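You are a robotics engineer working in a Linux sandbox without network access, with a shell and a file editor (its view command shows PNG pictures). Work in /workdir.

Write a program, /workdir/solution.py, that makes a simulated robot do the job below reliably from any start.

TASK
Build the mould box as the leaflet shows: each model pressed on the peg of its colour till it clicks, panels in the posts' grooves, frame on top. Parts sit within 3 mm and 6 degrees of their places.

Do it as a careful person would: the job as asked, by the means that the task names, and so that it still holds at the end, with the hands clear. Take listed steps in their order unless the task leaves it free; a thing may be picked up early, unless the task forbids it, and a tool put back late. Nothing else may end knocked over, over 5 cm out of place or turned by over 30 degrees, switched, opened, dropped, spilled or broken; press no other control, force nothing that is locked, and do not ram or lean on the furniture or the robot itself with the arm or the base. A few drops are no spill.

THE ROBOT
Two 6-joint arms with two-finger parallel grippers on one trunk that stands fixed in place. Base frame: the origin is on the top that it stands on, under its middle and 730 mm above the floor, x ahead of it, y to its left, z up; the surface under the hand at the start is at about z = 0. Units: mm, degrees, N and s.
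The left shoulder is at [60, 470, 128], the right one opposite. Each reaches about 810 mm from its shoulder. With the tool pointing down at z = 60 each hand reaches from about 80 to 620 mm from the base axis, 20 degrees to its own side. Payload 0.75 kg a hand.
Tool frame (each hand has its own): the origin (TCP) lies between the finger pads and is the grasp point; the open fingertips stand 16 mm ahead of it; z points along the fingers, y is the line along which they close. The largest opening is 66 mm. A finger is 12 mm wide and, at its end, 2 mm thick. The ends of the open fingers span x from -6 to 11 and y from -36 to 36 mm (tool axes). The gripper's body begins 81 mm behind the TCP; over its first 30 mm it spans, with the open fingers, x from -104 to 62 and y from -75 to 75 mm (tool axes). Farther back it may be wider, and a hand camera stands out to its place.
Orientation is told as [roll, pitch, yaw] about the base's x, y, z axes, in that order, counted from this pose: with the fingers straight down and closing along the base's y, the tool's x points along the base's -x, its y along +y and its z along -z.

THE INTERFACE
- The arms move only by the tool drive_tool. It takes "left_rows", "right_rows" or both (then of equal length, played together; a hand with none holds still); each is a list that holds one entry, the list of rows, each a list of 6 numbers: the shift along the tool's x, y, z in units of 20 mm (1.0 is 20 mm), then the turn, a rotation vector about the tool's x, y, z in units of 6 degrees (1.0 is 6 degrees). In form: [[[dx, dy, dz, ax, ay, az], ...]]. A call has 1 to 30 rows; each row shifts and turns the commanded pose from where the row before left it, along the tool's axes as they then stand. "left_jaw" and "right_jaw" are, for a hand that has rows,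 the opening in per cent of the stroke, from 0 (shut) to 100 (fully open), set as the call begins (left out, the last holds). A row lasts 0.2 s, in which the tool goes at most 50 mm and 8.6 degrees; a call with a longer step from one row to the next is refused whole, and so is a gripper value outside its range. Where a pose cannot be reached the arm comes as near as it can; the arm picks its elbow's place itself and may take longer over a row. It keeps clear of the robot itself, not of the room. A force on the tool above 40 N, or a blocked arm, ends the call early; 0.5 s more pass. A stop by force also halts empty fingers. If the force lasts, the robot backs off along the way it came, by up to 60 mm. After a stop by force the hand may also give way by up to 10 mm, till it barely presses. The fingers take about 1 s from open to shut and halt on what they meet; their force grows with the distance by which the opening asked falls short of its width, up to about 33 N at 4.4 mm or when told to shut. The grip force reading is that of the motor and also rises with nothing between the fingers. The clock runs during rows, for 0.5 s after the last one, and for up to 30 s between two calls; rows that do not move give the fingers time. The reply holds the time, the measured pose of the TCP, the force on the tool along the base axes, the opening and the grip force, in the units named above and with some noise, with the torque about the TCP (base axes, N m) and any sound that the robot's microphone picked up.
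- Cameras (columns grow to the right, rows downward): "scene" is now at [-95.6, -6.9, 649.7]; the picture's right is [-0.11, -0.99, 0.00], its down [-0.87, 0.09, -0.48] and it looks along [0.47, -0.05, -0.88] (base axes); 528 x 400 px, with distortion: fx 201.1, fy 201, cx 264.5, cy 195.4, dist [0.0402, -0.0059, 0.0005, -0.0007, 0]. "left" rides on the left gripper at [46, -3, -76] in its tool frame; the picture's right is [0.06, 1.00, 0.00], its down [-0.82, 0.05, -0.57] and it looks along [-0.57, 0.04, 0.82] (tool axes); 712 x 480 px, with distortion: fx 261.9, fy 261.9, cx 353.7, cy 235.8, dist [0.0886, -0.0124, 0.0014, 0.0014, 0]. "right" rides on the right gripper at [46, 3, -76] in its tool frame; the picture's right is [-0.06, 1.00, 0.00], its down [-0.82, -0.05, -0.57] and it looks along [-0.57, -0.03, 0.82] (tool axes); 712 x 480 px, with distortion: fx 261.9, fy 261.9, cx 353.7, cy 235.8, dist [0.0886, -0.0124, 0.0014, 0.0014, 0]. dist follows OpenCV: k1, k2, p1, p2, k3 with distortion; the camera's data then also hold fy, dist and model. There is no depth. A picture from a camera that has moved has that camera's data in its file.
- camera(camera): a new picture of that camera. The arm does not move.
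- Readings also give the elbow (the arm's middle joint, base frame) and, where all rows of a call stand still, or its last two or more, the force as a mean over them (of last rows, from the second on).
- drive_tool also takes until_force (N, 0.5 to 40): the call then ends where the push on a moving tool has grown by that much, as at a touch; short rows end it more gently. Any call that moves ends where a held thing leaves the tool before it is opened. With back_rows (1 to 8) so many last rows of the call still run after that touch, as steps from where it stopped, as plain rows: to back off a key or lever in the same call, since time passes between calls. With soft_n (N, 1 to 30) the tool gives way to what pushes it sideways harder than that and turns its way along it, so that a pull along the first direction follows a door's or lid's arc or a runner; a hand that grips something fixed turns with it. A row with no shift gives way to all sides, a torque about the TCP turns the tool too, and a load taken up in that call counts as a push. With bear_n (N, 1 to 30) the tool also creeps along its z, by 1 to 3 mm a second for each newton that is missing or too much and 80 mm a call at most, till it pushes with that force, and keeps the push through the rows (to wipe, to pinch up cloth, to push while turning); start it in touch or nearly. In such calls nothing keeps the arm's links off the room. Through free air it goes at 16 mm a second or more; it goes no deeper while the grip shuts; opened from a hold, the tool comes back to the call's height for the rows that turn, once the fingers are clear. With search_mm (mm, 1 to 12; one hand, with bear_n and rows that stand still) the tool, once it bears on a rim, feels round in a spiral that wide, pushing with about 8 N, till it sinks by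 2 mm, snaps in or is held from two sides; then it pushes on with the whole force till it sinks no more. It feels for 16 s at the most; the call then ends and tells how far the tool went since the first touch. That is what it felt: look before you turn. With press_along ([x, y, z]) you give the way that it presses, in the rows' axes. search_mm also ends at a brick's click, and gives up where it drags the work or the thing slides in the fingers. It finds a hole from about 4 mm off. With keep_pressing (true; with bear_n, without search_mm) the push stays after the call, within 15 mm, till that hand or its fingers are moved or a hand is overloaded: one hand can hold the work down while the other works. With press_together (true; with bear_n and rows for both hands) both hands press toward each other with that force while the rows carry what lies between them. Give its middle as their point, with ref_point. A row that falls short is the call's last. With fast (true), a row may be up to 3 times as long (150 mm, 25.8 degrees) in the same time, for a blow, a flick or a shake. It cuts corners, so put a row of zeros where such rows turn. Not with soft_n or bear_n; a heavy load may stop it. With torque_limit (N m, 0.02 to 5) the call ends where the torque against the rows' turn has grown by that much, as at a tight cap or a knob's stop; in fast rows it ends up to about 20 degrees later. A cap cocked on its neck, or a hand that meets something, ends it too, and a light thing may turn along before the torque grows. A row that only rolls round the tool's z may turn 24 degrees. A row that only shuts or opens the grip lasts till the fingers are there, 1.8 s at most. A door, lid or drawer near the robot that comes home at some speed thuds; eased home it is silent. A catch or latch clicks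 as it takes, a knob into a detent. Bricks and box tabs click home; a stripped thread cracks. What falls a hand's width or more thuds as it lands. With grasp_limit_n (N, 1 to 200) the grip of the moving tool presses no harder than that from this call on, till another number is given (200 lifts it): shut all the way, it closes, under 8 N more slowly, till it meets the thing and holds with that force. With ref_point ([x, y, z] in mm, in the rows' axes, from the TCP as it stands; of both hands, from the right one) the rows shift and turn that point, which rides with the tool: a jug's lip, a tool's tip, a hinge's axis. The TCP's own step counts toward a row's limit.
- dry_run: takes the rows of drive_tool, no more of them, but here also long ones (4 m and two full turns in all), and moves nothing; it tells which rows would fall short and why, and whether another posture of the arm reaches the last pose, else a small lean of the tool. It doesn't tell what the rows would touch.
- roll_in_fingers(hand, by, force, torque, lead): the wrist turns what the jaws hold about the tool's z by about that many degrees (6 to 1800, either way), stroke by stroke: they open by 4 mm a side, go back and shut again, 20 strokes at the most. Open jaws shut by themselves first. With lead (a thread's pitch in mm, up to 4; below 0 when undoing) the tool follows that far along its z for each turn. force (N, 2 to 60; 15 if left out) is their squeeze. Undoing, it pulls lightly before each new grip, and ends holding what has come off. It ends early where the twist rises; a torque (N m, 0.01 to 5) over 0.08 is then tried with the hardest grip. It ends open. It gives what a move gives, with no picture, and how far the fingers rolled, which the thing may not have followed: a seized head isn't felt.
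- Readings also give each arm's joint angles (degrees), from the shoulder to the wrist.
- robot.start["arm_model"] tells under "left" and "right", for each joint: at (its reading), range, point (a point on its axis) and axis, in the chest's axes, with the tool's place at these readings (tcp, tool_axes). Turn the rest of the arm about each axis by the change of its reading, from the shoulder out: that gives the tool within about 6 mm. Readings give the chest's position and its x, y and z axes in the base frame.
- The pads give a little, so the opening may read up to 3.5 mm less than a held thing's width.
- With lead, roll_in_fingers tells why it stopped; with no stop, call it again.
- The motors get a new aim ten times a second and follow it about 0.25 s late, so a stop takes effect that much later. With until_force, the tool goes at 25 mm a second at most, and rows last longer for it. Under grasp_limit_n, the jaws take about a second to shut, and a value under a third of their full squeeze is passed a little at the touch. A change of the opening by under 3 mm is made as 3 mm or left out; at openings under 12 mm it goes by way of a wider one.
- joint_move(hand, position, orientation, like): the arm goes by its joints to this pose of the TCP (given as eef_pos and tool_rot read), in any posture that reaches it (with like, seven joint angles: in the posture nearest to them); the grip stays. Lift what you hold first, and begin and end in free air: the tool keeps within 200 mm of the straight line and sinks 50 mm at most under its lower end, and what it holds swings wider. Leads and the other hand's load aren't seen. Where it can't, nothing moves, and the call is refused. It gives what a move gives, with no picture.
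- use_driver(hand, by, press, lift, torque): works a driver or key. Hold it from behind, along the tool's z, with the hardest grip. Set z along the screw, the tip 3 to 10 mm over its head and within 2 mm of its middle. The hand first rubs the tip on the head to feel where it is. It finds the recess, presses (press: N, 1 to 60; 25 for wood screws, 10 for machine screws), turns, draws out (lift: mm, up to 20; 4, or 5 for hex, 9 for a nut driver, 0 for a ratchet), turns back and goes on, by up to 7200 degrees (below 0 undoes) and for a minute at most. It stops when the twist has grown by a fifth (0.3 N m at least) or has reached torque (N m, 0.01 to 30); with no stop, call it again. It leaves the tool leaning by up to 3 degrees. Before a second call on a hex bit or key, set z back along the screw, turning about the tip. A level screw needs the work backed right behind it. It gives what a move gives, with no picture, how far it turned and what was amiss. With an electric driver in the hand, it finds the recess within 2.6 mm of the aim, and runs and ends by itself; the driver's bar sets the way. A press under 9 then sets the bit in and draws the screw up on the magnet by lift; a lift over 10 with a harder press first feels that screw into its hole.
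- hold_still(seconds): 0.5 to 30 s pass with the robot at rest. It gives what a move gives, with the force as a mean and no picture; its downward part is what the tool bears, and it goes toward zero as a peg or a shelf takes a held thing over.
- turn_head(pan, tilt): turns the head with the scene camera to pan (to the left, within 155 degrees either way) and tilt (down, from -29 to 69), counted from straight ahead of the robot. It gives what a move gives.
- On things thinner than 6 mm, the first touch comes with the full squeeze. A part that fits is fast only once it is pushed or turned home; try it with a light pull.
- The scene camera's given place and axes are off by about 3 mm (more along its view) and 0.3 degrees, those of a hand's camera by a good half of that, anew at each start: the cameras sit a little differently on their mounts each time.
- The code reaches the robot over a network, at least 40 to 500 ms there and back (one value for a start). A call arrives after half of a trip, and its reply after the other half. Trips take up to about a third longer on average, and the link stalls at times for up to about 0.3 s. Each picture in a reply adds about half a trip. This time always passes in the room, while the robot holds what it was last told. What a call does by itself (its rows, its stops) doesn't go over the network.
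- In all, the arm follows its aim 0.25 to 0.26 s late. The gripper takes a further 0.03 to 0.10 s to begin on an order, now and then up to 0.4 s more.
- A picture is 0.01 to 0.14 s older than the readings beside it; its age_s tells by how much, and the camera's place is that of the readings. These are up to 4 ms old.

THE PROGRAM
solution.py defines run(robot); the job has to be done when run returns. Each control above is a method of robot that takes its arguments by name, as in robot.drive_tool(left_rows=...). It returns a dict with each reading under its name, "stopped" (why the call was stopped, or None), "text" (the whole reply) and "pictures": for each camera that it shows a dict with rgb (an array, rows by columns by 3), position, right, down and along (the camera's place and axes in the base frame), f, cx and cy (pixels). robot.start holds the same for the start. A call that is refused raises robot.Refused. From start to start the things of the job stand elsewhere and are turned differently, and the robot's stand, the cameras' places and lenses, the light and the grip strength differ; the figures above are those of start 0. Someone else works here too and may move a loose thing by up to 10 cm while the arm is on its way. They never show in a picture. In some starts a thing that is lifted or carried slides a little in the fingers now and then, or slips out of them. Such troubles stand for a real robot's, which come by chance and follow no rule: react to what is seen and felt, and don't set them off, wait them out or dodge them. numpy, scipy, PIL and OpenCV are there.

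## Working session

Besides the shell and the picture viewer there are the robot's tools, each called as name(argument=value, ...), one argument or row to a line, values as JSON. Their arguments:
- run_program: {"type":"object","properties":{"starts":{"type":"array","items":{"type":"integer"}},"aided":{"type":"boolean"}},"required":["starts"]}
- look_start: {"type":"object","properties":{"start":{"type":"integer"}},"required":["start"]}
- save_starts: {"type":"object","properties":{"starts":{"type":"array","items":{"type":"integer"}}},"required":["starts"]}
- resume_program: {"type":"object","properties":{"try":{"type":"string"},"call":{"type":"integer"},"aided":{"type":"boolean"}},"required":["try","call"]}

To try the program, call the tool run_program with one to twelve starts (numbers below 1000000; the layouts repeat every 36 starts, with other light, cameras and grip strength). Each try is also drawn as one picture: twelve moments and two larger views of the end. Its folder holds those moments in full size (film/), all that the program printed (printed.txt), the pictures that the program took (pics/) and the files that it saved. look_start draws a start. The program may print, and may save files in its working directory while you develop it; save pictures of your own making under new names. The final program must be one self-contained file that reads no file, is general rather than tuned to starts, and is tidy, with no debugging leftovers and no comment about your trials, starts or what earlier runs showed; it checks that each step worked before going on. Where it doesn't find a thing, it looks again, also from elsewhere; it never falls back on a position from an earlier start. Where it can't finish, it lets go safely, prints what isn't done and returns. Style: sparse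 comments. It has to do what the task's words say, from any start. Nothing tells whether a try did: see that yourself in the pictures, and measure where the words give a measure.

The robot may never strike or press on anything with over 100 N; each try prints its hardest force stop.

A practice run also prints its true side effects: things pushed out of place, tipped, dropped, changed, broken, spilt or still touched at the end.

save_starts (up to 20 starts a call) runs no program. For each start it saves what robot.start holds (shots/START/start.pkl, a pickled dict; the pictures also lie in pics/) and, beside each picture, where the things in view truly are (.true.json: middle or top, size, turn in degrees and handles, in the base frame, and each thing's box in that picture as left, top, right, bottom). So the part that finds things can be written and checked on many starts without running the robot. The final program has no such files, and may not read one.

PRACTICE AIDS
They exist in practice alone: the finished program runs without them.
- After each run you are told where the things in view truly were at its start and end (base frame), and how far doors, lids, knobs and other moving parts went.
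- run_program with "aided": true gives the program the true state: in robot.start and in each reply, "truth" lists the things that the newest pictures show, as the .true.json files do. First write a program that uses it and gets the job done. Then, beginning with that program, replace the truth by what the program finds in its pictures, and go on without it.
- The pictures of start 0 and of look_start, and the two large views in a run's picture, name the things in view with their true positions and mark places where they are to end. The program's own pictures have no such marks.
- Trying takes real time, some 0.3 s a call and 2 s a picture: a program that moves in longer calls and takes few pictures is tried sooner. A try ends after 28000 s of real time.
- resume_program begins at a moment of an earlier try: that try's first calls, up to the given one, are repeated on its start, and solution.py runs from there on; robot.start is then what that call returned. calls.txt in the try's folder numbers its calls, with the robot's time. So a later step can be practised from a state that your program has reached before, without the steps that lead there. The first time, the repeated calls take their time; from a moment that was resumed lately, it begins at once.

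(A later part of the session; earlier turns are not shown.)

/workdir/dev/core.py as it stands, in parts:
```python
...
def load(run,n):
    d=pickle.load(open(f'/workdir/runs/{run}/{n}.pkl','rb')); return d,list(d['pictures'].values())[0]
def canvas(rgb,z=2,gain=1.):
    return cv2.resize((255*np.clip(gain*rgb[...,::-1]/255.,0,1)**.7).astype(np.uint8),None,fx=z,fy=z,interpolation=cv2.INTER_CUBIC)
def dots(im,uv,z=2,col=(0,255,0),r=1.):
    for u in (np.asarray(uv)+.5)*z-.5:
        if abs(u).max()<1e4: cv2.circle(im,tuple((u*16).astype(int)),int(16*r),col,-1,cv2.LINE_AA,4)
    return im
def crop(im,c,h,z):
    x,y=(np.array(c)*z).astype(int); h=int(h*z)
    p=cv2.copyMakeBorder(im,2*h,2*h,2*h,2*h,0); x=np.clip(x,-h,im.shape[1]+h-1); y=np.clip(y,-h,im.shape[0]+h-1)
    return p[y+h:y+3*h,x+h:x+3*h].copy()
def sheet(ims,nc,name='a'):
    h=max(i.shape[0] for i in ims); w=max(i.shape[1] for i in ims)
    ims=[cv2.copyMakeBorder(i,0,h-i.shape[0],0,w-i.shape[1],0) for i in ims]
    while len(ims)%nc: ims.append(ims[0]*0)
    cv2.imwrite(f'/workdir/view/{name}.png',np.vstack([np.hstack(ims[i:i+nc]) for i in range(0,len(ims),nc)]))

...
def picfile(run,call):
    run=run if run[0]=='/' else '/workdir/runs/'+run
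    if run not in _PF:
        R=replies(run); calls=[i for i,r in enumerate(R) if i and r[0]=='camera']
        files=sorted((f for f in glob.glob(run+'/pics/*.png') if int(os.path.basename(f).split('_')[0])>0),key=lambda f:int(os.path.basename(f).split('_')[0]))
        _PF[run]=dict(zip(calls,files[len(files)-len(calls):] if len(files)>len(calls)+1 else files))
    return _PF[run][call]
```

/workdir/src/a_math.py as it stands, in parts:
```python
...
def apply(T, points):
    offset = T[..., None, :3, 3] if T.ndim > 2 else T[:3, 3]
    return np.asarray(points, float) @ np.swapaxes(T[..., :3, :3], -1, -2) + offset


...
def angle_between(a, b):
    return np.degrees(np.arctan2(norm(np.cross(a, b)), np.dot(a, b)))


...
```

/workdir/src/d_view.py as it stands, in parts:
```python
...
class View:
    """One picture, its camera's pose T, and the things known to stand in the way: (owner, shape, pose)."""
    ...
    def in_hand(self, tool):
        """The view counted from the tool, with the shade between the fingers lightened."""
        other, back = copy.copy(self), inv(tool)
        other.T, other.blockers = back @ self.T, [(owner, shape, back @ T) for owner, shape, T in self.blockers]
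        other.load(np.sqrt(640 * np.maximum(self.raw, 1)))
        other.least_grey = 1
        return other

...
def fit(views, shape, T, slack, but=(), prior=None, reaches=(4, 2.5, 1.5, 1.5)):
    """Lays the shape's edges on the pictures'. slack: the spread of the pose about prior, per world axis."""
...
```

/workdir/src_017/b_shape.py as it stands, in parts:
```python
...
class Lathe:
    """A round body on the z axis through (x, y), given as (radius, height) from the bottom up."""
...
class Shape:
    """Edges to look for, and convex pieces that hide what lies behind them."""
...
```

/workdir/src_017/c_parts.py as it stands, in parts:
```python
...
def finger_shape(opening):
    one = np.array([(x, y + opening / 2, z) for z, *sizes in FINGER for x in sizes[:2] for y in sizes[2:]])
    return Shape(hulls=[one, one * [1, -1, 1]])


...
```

```bash
cd /workdir/dev && cat gmodel.py | head -40; python3 - <<'E'
from core import *
ims=[]
for r,n in (('017_start6',19),('017_start13',19),('017_start13',20),('017_start6',31),('017_start13',64),('017_start6',43)):
    call,cam,name,share,uv=pickle.load(open(f'/workdir/runs/{r}/fit{n:03d}.pkl','rb'))
    rgb=cv2.imread(picfile(r,call))[...,::-1]; im=canvas(rgb,6,215/np.percentile(rgb,98)); dots(im,uv,6,(0,255,0),1.); ims.append(crop(im,(uv.min(0)+uv.max(0))/2,42,6))
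sheet(ims,3)
E
```

```text
from bundle import *
def cen(rgb,col):
    h=cv2.cvtColor(rgb/255,cv2.COLOR_RGB2HSV); H,S=h[...,0],h[...,1]
    m={'r':((H<9)|(H>340))&(S>.45),'y':(H>38)&(H<62)&(S>.45),'p':(H>255)&(H<300)&(S>.25)}[col]&(h[...,2]>.12)
    n,l,st,ce=cv2.connectedComponentsWithStats(m.astype(np.uint8)); return ce[1+np.argmax(st[1:,4])]
M={'r':([('005_start0',f'buoy{i}') for i in range(3)],[(8,0),(8,9.5),(12,13),(12.5,16),(12,19),(7,22.5),(3.2,33.5),(4.2,34.5),(3,39)],12.5,90),
'y':([('005_start0',f'cap{i}') for i in range(3)]+[('008_start16',f'capstan{i}') for i in range(4)],[(8,0),(8,9.5),(12,9.5),(12,13.5),(8,15.5),(6.3,21.5),(7.5,28),(11,30),(11.3,33),(7,36)],12,93),
'p':([('005_start0','cask0')]+[('008_start16',f'cask{i}') for i in range(4)],[(8,0),(8,9),(9.7,9.5),(11.5,16),(12,22),(11.5,28),(10,35)],11,79)}
allims=[]
for c,(names,prof,z,tilt) in M.items():
    def make(g): return Shape(lathes=[Lathe(np.reshape(g,(-1,2)))],grey=.4)
    g=np.ravel(prof).astype(float); S=make(g); vs=[mkview(*n) for n in names]; Ts=[]
    for v in vs:
        p=v.on_plane([cen(v.rgb,c)],z)[0]
        R=search(v,S,[shift(*p)@rz(a)@ry(tilt)@shift(z=-18) for a in range(0,360,12)],6)
        res=[fit([v],S,T,[20,20,10,5,5,20]) for s,T in R[:4]]
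        print([(round(s),round(heading(f.T[:3,2])),round(f.share*100),round(f.evidence)) for (s,T),f in zip(R,res)])
        Ts.append(max(res,key=lambda f:f.evidence).T)
    gs=np.ones(len(g)); gs[1]=gs[-1]=.01; gs[0]=gs[2]=.1
    Ts,g=bundle(vs,Ts,make,g,(2.5,1.5,1.5,1.5),gs); S=make(g)
    print([tuple(x) for x in g.reshape(-1,2).round(1).tolist()])
    for T in Ts: print(apply(T,S.middle),angle_between(T[:3,2],[0,0,1]).round(1))
    allims+=[crop(dots(canvas(v.rgb,3.5),v.edges(S,T)[1],3.5,(255,0,0)),v.project(apply(T,S.middle)),52,3.5) for v,T in zip(vs,Ts)]
sheet(allims,4)
```

View /workdir/view/a.png

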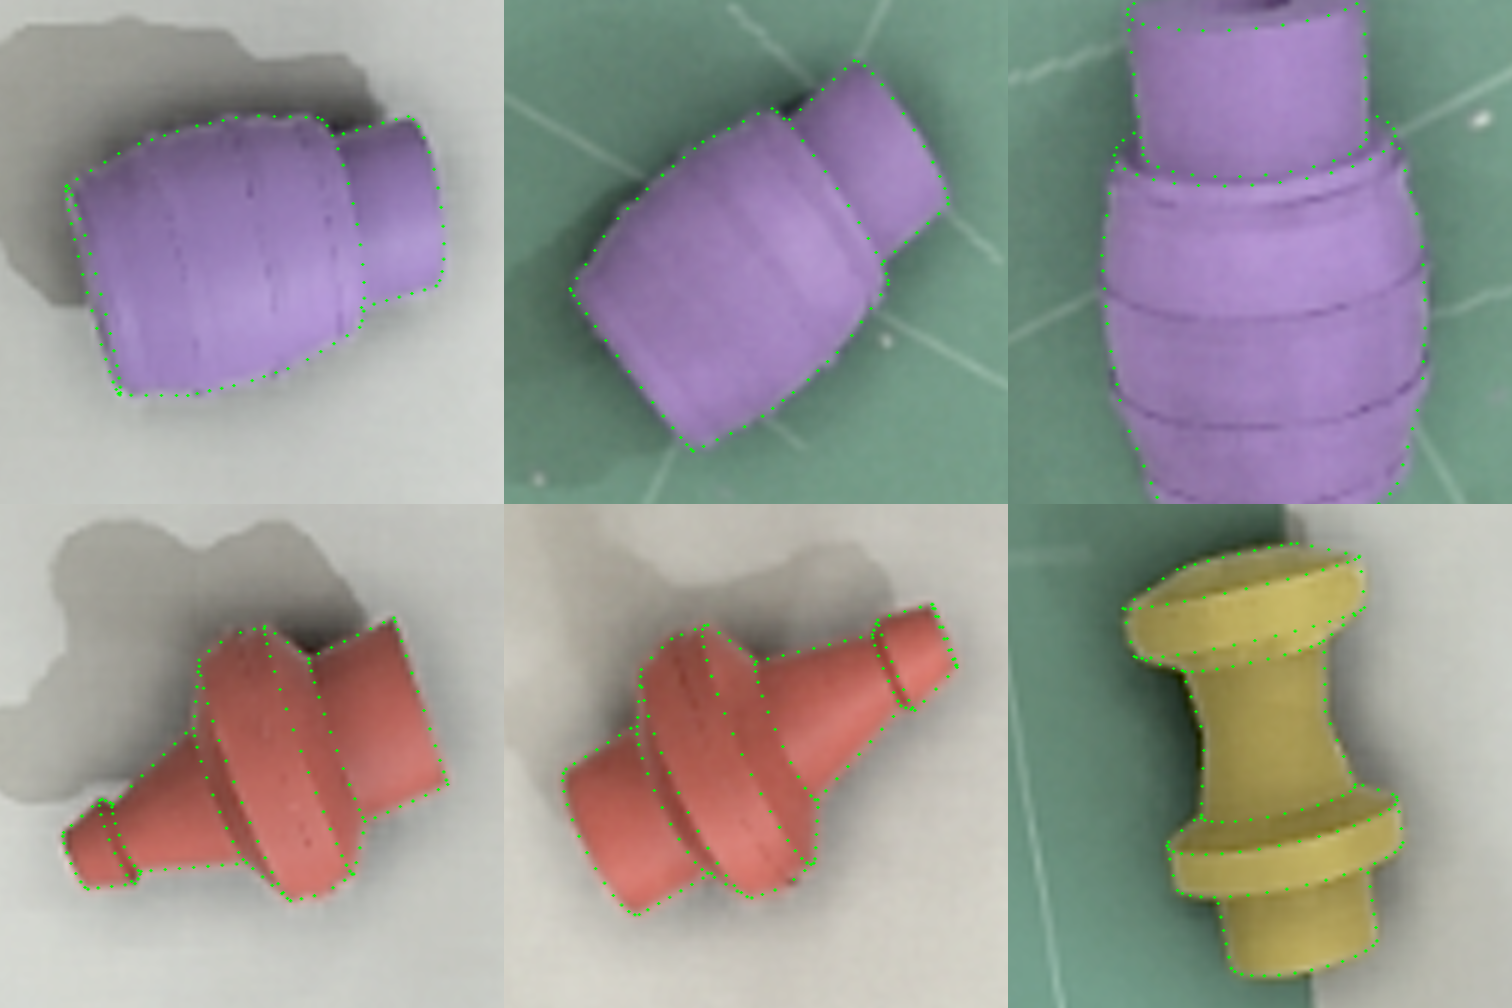

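```bash
cd /workdir/dev && python3 inhand.py 017_start1 017_start2 017_start6 017_start13 && cat > ih4.py <<'E'
from core import *
C=pickle.load(open('inhand.pkl','rb')); seen=set(); S=[]
for c in C:
    if c['kind']=='cask' and (c['run'],c['pick']) not in seen: seen.add((c['run'],c['pick'])); S.append(c)
V=[]
for c in S:
    v=View(c['pic'],c['T']@c['mount'],c['white']); v.blockers=[(0,finger_shape(c['width']),c['T'])]; V.append(v.in_hand(c['T']))
base=[(8,0),(8,9),(10,9),(11.8,16),(12.1,22)]
tops={'old':[(11.8,28),(10,35)]}
for r in (8.6,9,9.4):
    tops[f'plain{r}']=[(11.6,28),(10.3,33.5),(r,35)]
    for h in (10,10.4): tops[f'hoop{r}/{h}']=[(11.6,28),(h,33.6),(r+.3,33.6),(r,35)]
for name,top in tops.items():
    sh=Shape(lathes=[Lathe(base+top)],grey=.4); out=[]
    for c,v in zip(S,V):
        f=fit([v],sh,c['taken'],(1.5,1,3,1,2,1)); d=apply(f.T,sh.middle)-apply(c['taken'],sh.middle)
        out.append('%.2f %d dz%.1f t%.1f/%d'%(f.share,f.length,d[2],angle_between((c['T']@f.T)[:3,2],(0,0,1)),c['truth']['tilt']))
    print(f'{name:14s}',' | '.join(out))
E
python3 ih4.py
```

```text
173
old            0.69 303 dz1.1 t1.3/1 | 0.75 348 dz0.1 t0.7/0 | 0.77 298 dz1.0 t1.6/2 | 0.76 373 dz-2.3 t1.9/2
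plain8.6       0.58 375 dz-1.8 t2.5/1 | 0.74 334 dz-0.2 t0.8/0 | 0.59 373 dz-2.2 t2.5/2 | 0.54 411 dz-2.1 t1.7/2
hoop8.6/10     0.60 726 dz-2.9 t2.7/1 | 0.66 453 dz-0.2 t0.8/0 | 0.51 699 dz-2.9 t1.9/2 | 0.62 787 dz-3.8 t1.0/2
hoop8.6/10.4   0.53 686 dz-0.9 t1.4/1 | 0.65 458 dz-0.1 t0.7/0 | 0.52 674 dz-1.1 t1.5/2 | 0.53 706 dz-1.6 t0.6/2
plain9         0.76 384 dz-1.0 t1.5/1 | 0.77 335 dz-0.0 t0.4/0 | 0.75 384 dz-1.5 t1.7/2 | 0.77 398 dz-1.7 t0.8/2
hoop9/10       0.52 684 dz-1.4 t1.0/1 | 0.68 461 dz-0.1 t0.5/0 | 0.61 681 dz-1.6 t1.3/2 | 0.63 737 dz-1.4 t0.8/2
hoop9/10.4     0.68 703 dz-0.9 t1.4/1 | 0.66 460 dz0.0 t0.4/0 | 0.66 695 dz-1.2 t1.6/2 | 0.70 721 dz-1.4 t0.6/2
plain9.4       0.72 376 dz-0.4 t1.1/1 | 0.79 341 dz0.1 t0.1/0 | 0.76 388 dz-0.9 t1.0/2 | 0.68 391 dz-1.0 t0.9/2
hoop9.4/10     0.52 697 dz-0.3 t1.9/1 | 0.68 464 dz0.0 t0.2/0 | 0.61 681 dz-0.9 t1.7/2 | 0.62 760 dz-2.1 t0.6/2
hoop9.4/10.4   0.51 712 dz-0.9 t0.9/1 | 0.68 469 dz0.0 t0.1/0 | 0.54 687 dz-0.9 t0.9/2 | 0.64 726 dz-0.7 t0.2/2
```

```bash
cd /workdir && ls && wc -l src/*.py
```

```text
__pycache__
dev
pics
runs
shots
solution.py
src
src_017
start0
view
  134 src/a_math.py
  137 src/b_shape.py
  156 src/c_parts.py
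  239 src/d_view.py
  173 src/e_plan.py
  200 src/f_arm.py
  204 src/g_job.py
  312 src/h_work.py
 1555 total
```

```bash
cd /workdir && cat src/a_math.py src/b_shape.py src/c_parts.py
```

```text
"""Builds the mould box: models on their pegs, posts, long panels, short panels, frame."""
import copy
import itertools

import cv2
import numpy as np
from scipy.optimize import least_squares
from scipy.spatial import ConvexHull
from scipy.spatial.transform import Rotation

norm = np.linalg.norm
inv = np.linalg.inv


# ---------------------------------------------------------------- poses (mm, degrees)

def turn(axis, angle):
    a = np.radians(np.asarray(angle, float))
    i, j = (axis + 1) % 3, (axis + 2) % 3
    T = np.zeros(a.shape + (4, 4))
    T[..., axis, axis] = T[..., 3, 3] = 1
    T[..., i, i] = T[..., j, j] = np.cos(a)
    T[..., j, i], T[..., i, j] = np.sin(a), -np.sin(a)
    return T


def rx(angle):
    return turn(0, angle)


def ry(angle):
    return turn(1, angle)


def rz(angle):
    return turn(2, angle)


def pose(R, p):
    T = np.eye(4)
    T[:3, :3], T[:3, 3] = R, p
    return T


def shift(x=0.0, y=0.0, z=0.0):
    return pose(np.eye(3), (x, y, z))


def twist(d):
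    return pose(Rotation.from_rotvec(np.radians(d[3:])).as_matrix(), d[:3])


def untwist(T):
    return np.r_[T[:3, 3], Rotation.from_matrix(T[:3, :3]).as_rotvec(degrees=True)]


def apply(T, points):
    offset = T[..., None, :3, 3] if T.ndim > 2 else T[:3, 3]
    return np.asarray(points, float) @ np.swapaxes(T[..., :3, :3], -1, -2) + offset


def nudge(T, d):
    """T shifted along, and turned about its own origin round, the world's axes."""
    return pose(twist(d)[:3, :3] @ T[:3, :3], T[:3, 3] + d[:3])


def about(point, turned):
    return shift(*point) @ turned @ shift(*-point)


def change(A, B):
    """The nudge that takes A to B."""
    return np.r_[B[:3, 3] - A[:3, 3], untwist(B @ inv(A))[3:]]


def heading(v):
    return np.degrees(np.arctan2(v[1], v[0]))


def levelled(T, z):
    return shift(T[0, 3], T[1, 3], z) @ rz(heading(T[:3, 0]))


def angle_between(a, b):
    return np.degrees(np.arctan2(norm(np.cross(a, b)), np.dot(a, b)))


# ---------------------------------------------------------------- arm kinematics

DOWN = ry(180)
UPPER, FORE, HAND, CRANK = 305.85, 300.0, 199.7, 11.23
LIMITS = np.array([[-170, 170], [-100, 66], [26, 172], [-168, 168], [14, 120], [-168, 168]])


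def links(sign, q):
    q = np.asarray(q, float)
    waist = shift(60, -470 * sign, 128) @ rz(sign * q[..., 0])
    shoulder = waist @ ry(q[..., 1])
    elbow = shoulder @ shift(59.55, 0, 300) @ ry(q[..., 2])
    forearm = elbow @ shift(z=FORE) @ rz(sign * q[..., 3])
    wrist = forearm @ ry(q[..., 4])
    return waist, shoulder, elbow, forearm, wrist, wrist @ shift(z=HAND) @ rz(sign * q[..., 5])


def forward(sign, q):
    return links(sign, q)[-1]


def inverse(sign, T):
    d = T[..., :3, 3] - T[..., :3, 2] * HAND - [60, -470 * sign, 128]
    waist = np.degrees(np.arctan2(d[..., 1], d[..., 0]))
    bend = np.arccos(np.clip(((d * d).sum(-1) - UPPER ** 2 - FORE ** 2) / (2 * UPPER * FORE), -1, 1))
    lean = np.arctan2(np.hypot(d[..., 0], d[..., 1]), d[..., 2])
    lean = np.degrees(lean - np.arctan2(FORE * np.sin(bend), UPPER + FORE * np.cos(bend)))
    bend = np.degrees(bend)
    M = ry(-lean - bend) @ rz(-waist) @ T
    return np.stack([sign * waist, lean - CRANK, bend + CRANK,
                     sign * np.degrees(np.arctan2(M[..., 1, 2], M[..., 0, 2])),
                     np.degrees(np.arccos(np.clip(M[..., 2, 2], -1, 1))),
                     sign * np.degrees(np.arctan2(M[..., 2, 1], -M[..., 2, 0]))], -1)


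def jacobian(sign, q, point):
    """The nudge that each joint's degree gives to a point riding on the tool."""
    frames = links(sign, q)
    axes = np.array([T[:3, k] * (sign if k == 2 else 1) for T, k in zip(frames, (2, 1, 1, 2, 1, 2))])
    levers = point - np.array([T[:3, 3] for T in frames])
    return np.c_[np.radians(np.cross(axes, levers)), axes].T


def within_limits(q):
    return np.minimum(q - LIMITS[:, 0], LIMITS[:, 1] - q).min(-1)


# ---------------------------------------------------------------- shapes

def segment(a, b, spacing):
    """Points along a straight edge, each with the piece of edge that it stands for."""
    a, b = np.array(a, float), np.array(b, float)
    n = max(2, int(norm(b - a) / spacing))
    t = (np.arange(n) + 0.75) / (n + 0.5)
    return np.c_[a + (b - a) * t[:, None], np.tile((b - a) / n, (n, 1))]


def outline(corners, z, spacing):
    return np.vstack([segment((*a, z), (*b, z), spacing) for a, b in zip(corners, np.roll(corners, -1, 0))])


def prism(corners, z0, z1, spacing):
    uprights = [segment((*c, z0), (*c, z1), 1.5 * spacing) for c in corners]
    return np.vstack([outline(corners, z0, spacing), outline(corners, z1, spacing)] + uprights)


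def rectangle(hx, hy, x=0.0, y=0.0):
    return np.array([(-hx, -hy), (hx, -hy), (hx, hy), (-hx, hy)], float) + (x, y)


def circle(r, z, n, x=0.0, y=0.0):
    step = 2 * np.pi / n
    c, s = r * np.cos(np.arange(n) * step), r * np.sin(np.arange(n) * step)
    return np.c_[x + c, y + s, np.full(n, z), -s * step, c * step, np.zeros(n)]


def block(x0, x1, y0, y1, z0, z1):
    return np.array(list(itertools.product((x0, x1), (y0, y1), (z0, z1))), float)


class Lathe:
    """A round body on the z axis through (x, y), given as (radius, height) from the bottom up."""

    def __init__(self, profile, x=0.0, y=0.0):
        self.profile, self.centre = np.array(profile, float), np.array([x, y, 0.0])

    def hulls(self):
        rings = [circle(r, z, 12)[:, :3] + self.centre for r, z in self.profile]
        return [np.vstack([a, b]) for a, b in zip(rings, rings[1:]) if abs(a[0, 2] - b[0, 2]) > 0.3]

    def edges(self, eye):
        """Creases and contour as seen from eye."""
        eye = eye - self.centre
        p = np.vstack([[0, self.profile[0, 1]], self.profile, [0, self.profile[-1, 1]]])
        along = np.diff(p, axis=0)
        length = norm(along, axis=1)
        normal = along[:, ::-1] * [1, -1] / length[:, None]
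        found = []
        for (r, z), below, above in zip(self.profile, normal, normal[1:]):
            ring = circle(r, z, int(10 + 2.4 * r))
            facing = np.c_[ring[:, :2] @ eye[:2] / r - r, np.full(len(ring), eye[2] - z)]
            a, b = facing @ below > 0, facing @ above > 0
            found.append(ring[(a != b) | (a & b & (below @ above < 0.75))])
        for start, d, n, size in zip(p, along, normal, length):
            cosine = (start[0] * n[0] - n[1] * (eye[2] - start[1])) / (n[0] * np.hypot(*eye[:2]) + 1e-9)
            if abs(cosine) < 1 and size > 1.2:
                for a in np.arctan2(eye[1], eye[0]) + np.arccos(cosine) * np.array([1, -1]):
                    ends = [(r * np.cos(a), r * np.sin(a), z) for r, z in (start, start + d)]
                    found.append(segment(*ends, 1.5))
        return np.vstack(found) + np.r_[self.centre, 0, 0, 0]


def planes(points):
    return np.unique(ConvexHull(points).equations.round(4), axis=0)


class Shape:
    """Edges to look for, and convex pieces that hide what lies behind them."""

    def __init__(self, lines=np.zeros((0, 6)), hulls=(), lathes=(), grey=1.0):
        self.lines, self.lathes, self.grey = lines, lathes, grey
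        self.hulls = list(hulls) + [h for lathe in lathes for h in lathe.hulls()]
        faces = [planes(h) for h in self.hulls]
        self.first = np.cumsum([0] + [len(f) for f in faces])[:-1]
        self.faces = np.vstack(faces)
        self.corners = np.vstack(self.hulls)
        self.low, self.high = self.corners.min(0), self.corners.max(0)
        self.middle, self.radius = (self.low + self.high) / 2, norm(self.high - self.low) / 2

    def hides(self, eye, points, margin=-0.12):
        rays = points - eye
        hidden = norm(np.cross(rays, self.middle - eye), axis=1) < (self.radius + 2) * norm(rays, axis=1)
        at_eye = self.faces[:, :3] @ eye + self.faces[:, 3] - margin
        rate = rays[hidden] @ self.faces[:, :3].T
        t = -at_eye / np.where(abs(rate) < 1e-9, 1e-9, rate)
        enters = np.maximum.reduceat(np.where(rate <= -1e-9, t, 0), self.first, axis=1)
        leaves = np.minimum.reduceat(np.where(rate > -1e-9, t, 1), self.first, axis=1)
        hidden[hidden] = (np.maximum(enters, 0) < np.minimum(leaves, 1)).any(1)
        return hidden

    def edges(self, eye):
        found = np.vstack([self.lines] + [lathe.edges(eye) for lathe in self.lathes])
        return found[~self.hides(eye, found[:, :3])]


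class Group:
    """Shapes that stand fixed to each other, seen as one."""

    def __init__(self, members):
        self.members = [(shape, T, inv(T)) for shape, T in members]
        self.middle, self.radius, self.grey = members[0][0].middle, members[0][0].radius, members[0][0].grey

    def hides(self, eye, points, margin=-0.12):
        return np.any([shape.hides(apply(back, eye), apply(back, points), margin)
                       for shape, _, back in self.members], 0)

    def edges(self, eye):
        found = []
        for shape, T, back in self.members:
            own = shape.edges(apply(back, eye))
            found.append(np.c_[apply(T, own[:, :3]), own[:, 3:] @ T[:3, :3].T])
        found = np.vstack(found)
        return found[~self.hides(eye, found[:, :3])]


def box(x0, x1, y0, y1, z0, z1):
    """A piece of bulk to keep clear of: pose, half sizes, radius round its z."""
    return shift((x0 + x1) / 2, (y0 + y1) / 2, (z0 + z1) / 2), abs(np.array([x1 - x0, y1 - y0, z1 - z0])) / 2, 0


def drum(r, z0, z1, x=0.0, y=0.0):
    return shift(x, y, (z0 + z1) / 2), np.array([0, 0, (z1 - z0) / 2]), r


def corners_of(piece):
    T, (x, y, z), r = piece
    rim = (rectangle(x, y)[:, None] + circle(r, 0, 12 if r else 1)[:, :2]).reshape(-1, 2)
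    return apply(T, [(*p, side * z) for p in rim for side in (1, -1)])


def moved(T, bulk):
    return [(T @ at, half, r) for at, half, r in bulk]


# ---------------------------------------------------------------- the kit

BASE_TOP, SOCKET, PEG, PIN, WALL = 16.0, 10.0, 7.0, 9.0, 52.0
CORNERS = rectangle(70, 50)
PEGS = {"red": -38.0, "purple": 0.0, "yellow": 38.0}
PAD_MIDDLE, TIP = 2.5, 16.0


class Grip:
    """The tool's pose on a part: the pads pinch at point, with the fingertips overhang beyond it."""

    def __init__(self, point, turned, overhang, width, cost):
        self.T = shift(*point) @ turned @ DOWN @ shift(-PAD_MIDDLE, 0, overhang - TIP)
        self.width, self.cost = width, cost
        self.opening = min(width + 15, 66)


class Kind:
    """What is known of one sort of thing.

    rests: how it can lie on a level top; same: its symmetries; seats: its places on the base;
    entry: how far above a seat it begins to engage; patch: its colour, and that patch's radius and heights."""

    def __init__(self, name, patch, shape, bulk, rests=(np.eye(4),), same=(np.eye(4),), grips=(), seats=(), entry=0.0):
        self.name, self.patch, self.shape, self.bulk = name, patch, shape, bulk
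        lever = max(0.3, np.radians(norm(shape.high[:2])))
        self.weight = np.array([1, 1, 0.4, lever, lever, lever if len(shape.lines) else 0.03])
        self.same, self.grips, self.seats, self.entry = np.array(same), grips, seats, entry
        self.rests = []
        for R in rests:
            x, y, _ = apply(R, shape.middle)
            self.rests.append(shift(-x, -y, -apply(R, shape.corners)[:, 2].min()) @ R)


def base_kind():
    hole = 11.5
    lines = [prism(rectangle(95, 75), -BASE_TOP, 0, 4)]
    lines += [prism(rectangle(hole, hole, *corner), -SOCKET + 0.3, 0, 2) for corner in CORNERS]
    lines += [circle(12, 0.4, 32, x) for x in PEGS.values()]
    hulls = [block(hole - 70, 70 - hole, -75, 75, -BASE_TOP, 0), block(-95, 95, hole - 50, 50 - hole, -BASE_TOP, 0)]
    for k in (1, -1):
        hulls += [block(-95, 95, k * 75, k * (50 + hole), -BASE_TOP, 0), block(k * 95, k * (70 + hole), -75, 75, -BASE_TOP, 0)]
    bulk = [box(-95, 95, -75, 75, -BASE_TOP, 0)] + [drum(3, 0, PEG, x) for x in PEGS.values()]
    return Kind("base", ("purple", 12, [BASE_TOP]), Shape(np.vstack(lines), hulls), bulk)


def model_kind(name, colour, profile, tilt, pinch, bulk):
    width = 2 * np.interp(pinch, *np.array(profile).T[::-1])
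    costs = {0: 0.3, 20: 0.2, 38: 0, 45: 0, 52: 0.1, 60: 0.5, 75: 0.3, 90: 0, 110: 0.5, 135: 1}
    grips = [Grip((0, 0, pinch), ry(side * lean), 7, width, cost)
             for lean, cost in costs.items() for side in ((1, -1) if lean else (1,))]
    return Kind(name, (colour, 13, [13]), Shape(lathes=[Lathe(profile)], grey=0.4), bulk, (ry(tilt), np.eye(4), rx(180)),
                rz(np.arange(0, 360, 15)), grips, [shift(PEGS[colour])], PEG)


def post_kind():
    h, w, d, top = 11, 3.2, 6.1, WALL + SOCKET
    section = np.array([(-h, -h), (h, -h), (h, -w), (d, -w), (d, w), (h, w), (h, h), (w, h), (w, d), (-w, d), (-w, h), (-h, h)])
    hulls = [block(-h, d, -h, d, 0, top), block(0, h, -h, -w, 0, top), block(-h, -w, 0, h, 0, top), block(w, h, w, h, 0, top)]
    pin = Lathe([(4.5, top), (4.5, top + PIN - 1.2), (3.3, top + PIN)])
    costs = {0: 0, -15: 0.2, -30: 0.6, -42: 1.2, -50: 2, 15: 0.6, 30: 1.8, 45: 2.6, 90: 1, -90: 1}
    grips = [Grip((0, 0, 51), rz(yaw) @ ry(lean), 9, 22, cost) for yaw in (0, 90, 180, 270) for lean, cost in costs.items()]
    return Kind("post", ("dark", 12, [12, 35, 58]), Shape(prism(section, 0, top, 2), hulls, [pin]),
                [box(-h, h, -h, h, 0, top), drum(4.5, top, top + PIN)],
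                [np.eye(4)] + [ry(90) @ rz(a) for a in (0, 90, 180, 270)], grips=grips,
                seats=[shift(*corner, -SOCKET) @ rz(90 * i) for i, corner in enumerate(CORNERS)], entry=SOCKET)


def panel_kind(name, half, seats):
    extent = (-half, half, -2.5, 2.5, 0, WALL)
    flip = shift(z=WALL) @ ry(180)
    costs = {0: 0, -15: 0.2, -30: 0.6, -42: 1.4, 15: 0.3, 30: 0.9, 42: 1.8}
    grips = [Grip((x, 0, WALL - 11), ry(lean), 9, 5, cost + abs(x) / 25)
             for x in (0, -18, 18) for lean, cost in costs.items()]
    return Kind(name, ("blue", 40, [25]), Shape(prism(rectangle(half, 2.5), 0, WALL, 3), [block(*extent)], grey=0.5), [box(*extent)],
                (np.eye(4), rx(90)), (np.eye(4), rz(180), flip, flip @ rz(180)), grips, seats, WALL)


def frame_kind():
    top = 10.7
    pieces = [(12, 12, *corner) for corner in CORNERS]
    bars = [(58, 7, 0, 50), (58, 7, 0, -50), (7, 38, 70, 0), (7, 38, -70, 0)]
    lines = [prism(rectangle(*piece), 0, top, 3) for piece in pieces] + [circle(5.2, top, 16, *corner) for corner in CORNERS]
    lines += [outline(rectangle(*bar), z, 4) for bar in bars for z in (0.2, top - 0.2)]
    extents = [(x - hx, x + hx, y - hy, y + hy, 0, top) for hx, hy, x, y in pieces + bars]
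    flip = shift(z=top) @ ry(180)
    grips = [Grip(point, rz(yaw + back) @ ry(lean), 3.2 - abs(lean) / 25, 14, cost + abs(lean) / 25)
             for point, yaw, cost in (((0, 50, 5), 0, 0), ((70, 0, 5), 90, 0.6))
             for back in (0, 180) for lean in (0, -15, 15, -28, 28)]
    return Kind("frame", ("orange", 90, [9]), Shape(np.vstack(lines), [block(*e) for e in extents], grey=0.5), [box(*e) for e in extents],
                same=(np.eye(4), rz(180), flip, flip @ rz(180)), grips=grips, seats=[shift(z=WALL)], entry=PIN)


def leaflet_kind():
    cells = [segment((0, y, 14), (0, y, 276), 10) for y in (-101, 1, 102)] + [segment((0, -200, 146), (0, 200, 146), 10)]
    squares = [outline(rectangle(*r), 0, 6)[:, [2, 1, 0, 5, 4, 3]] for r in ((149, 209, 155, 0), (36, 44, 70, -150))]
    lines = np.vstack(cells + squares)
    lean = ry(26.5)
    shape = Shape(np.c_[apply(lean, lines[:, :3]), apply(lean, lines[:, 3:])], [apply(lean, block(0.3, 3, -211, 211, 0, 305))])
    return Kind("leaflet", None, shape, moved(lean, [box(-4, 110, -216, 216, 0, 310)]))


BASE, POST, FRAME, LEAFLET = base_kind(), post_kind(), frame_kind(), leaflet_kind()
MODELS = [
    model_kind("cask", "purple", [(8, 0), (8, 9), (10, 9), (11.8, 16), (12.1, 22), (11.8, 28), (10, 35)],
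               79, 22, [drum(12.1, 0, 35)]),
    model_kind("buoy", "red", [(8, 0), (8, 9), (12.2, 12), (12.8, 15.5), (12.2, 19), (7, 22), (3.5, 33), (4.4, 34), (3, 39)],
               90, 15.5, [drum(12.8, 0, 21), drum(6.5, 21, 39)]),
    model_kind("capstan", "yellow", [(8, 0), (8, 9), (12, 9), (12, 13), (8, 15), (6.1, 22), (7, 28), (11.3, 30), (11.4, 34), (6, 36)],
               93, 12, [drum(12, 0, 36)]),
]
LONG = panel_kind("long panel", 63.5, [shift(0, y) for y in (-50, 50)])
SHORT = panel_kind("short panel", 43.5, [shift(x) @ rz(90) for x in (-70, 70)])
RACK = Kind("slotted block", ("blue", 70, [35]), Shape(prism(rectangle(36, 72), 0, 22, 4), [block(-36, 36, -72, 72, 0, 22)], grey=0.5),
            [box(-36, 36, -72, 72, 0, 22)])
SLOTS = [(kind, shift(0, y, 8)) for kind, y in ((SHORT, -54), (SHORT, -18), (LONG, 18), (LONG, 54))]


# ---------------------------------------------------------------- the robot's own bulk

# a finger from its tip back: z, x from and to, y of the inner and the outer face
FINGER = np.array([(16, -1.5, 6.5, 0, 1.5), (-30, -19, 20, 3.5, 20), (-45, -25, 29, 4.5, 24),
                   (-55, -29, 32, 5.3, 25), (-64, -29, 30, 6, 25), (-75, -29, 22, 6, 25)])
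BODY = np.array([(x, y, -85, 19) for x in (-21, 0, 19) for y in np.linspace(-66, 66, 7)]
                + [(0, y, -103, 34) for y in (-52, -18, 18, 52)]
                + [(48, 0, -79, 19), (-87, 0, -119, 42), (-50, 0, -120, 27), (0, 0, -135, 46), (0, 0, -170, 48)])


def finger_shape(opening):
    one = np.array([(x, y + opening / 2, z) for z, *sizes in FINGER for x in sizes[:2] for y in sizes[2:]])
    return Shape(hulls=[one, one * [1, -1, 1]])


def finger_balls(opening):
    balls = []
    for z in (14.5, 11, 6, 0, -7, -15, -24, -34, -45, -57):
        x0, x1, y0, y1 = (np.interp(-z, -FINGER[:, 0], column) for column in FINGER.T[1:])
        r = (y1 - y0) / 2
        balls += [(x, side * (opening / 2 + y0 + r), z, r) for x in np.linspace(x0 + r, x1 - r, 3) for side in (1, -1)]
    return np.array(balls)


def arm_balls(sign, q):
    """Centres and radii of balls round the upper arm (the first five), forearm and wrist."""
    _, shoulder, elbow, _, wrist, _ = links(sign, q)
    centres = [apply(shoulder, [(0, 0, 20), (0, 0, 110), (0, 0, 180), (0, 0, 250), (25, 0, 300)]),
               apply(elbow, [(0, 0, z) for z in (0, 60, 120, 180, 240)]), apply(wrist, [(0, 0, 0)])]
    return np.concatenate(centres, -2), np.array([60, 36, 36, 36, 50, 52, 42, 36, 42, 46, 52.0])


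PLINTHS = [piece for y in (-470, 470) for piece in (drum(108, 0, 22, 60, y), drum(72, 0, 150, 60, y), box(-130, 20, y - 58, y + 58, 0, 75))]
MAST = [drum(50, 0, 70)] + moved(shift(z=50) @ ry(-9), [box(-30, 30, -30, 30, 0, 700)])
SURROUNDINGS = [box(-300, 900, -900, -580, 0, 900), box(552, 900, -600, -270, 0, 135), box(585, 900, -600, 900, 0, 60),
                box(190, 600, 462, 900, 0, 70), box(470, 900, 520, 1000, 0, 270)]
```

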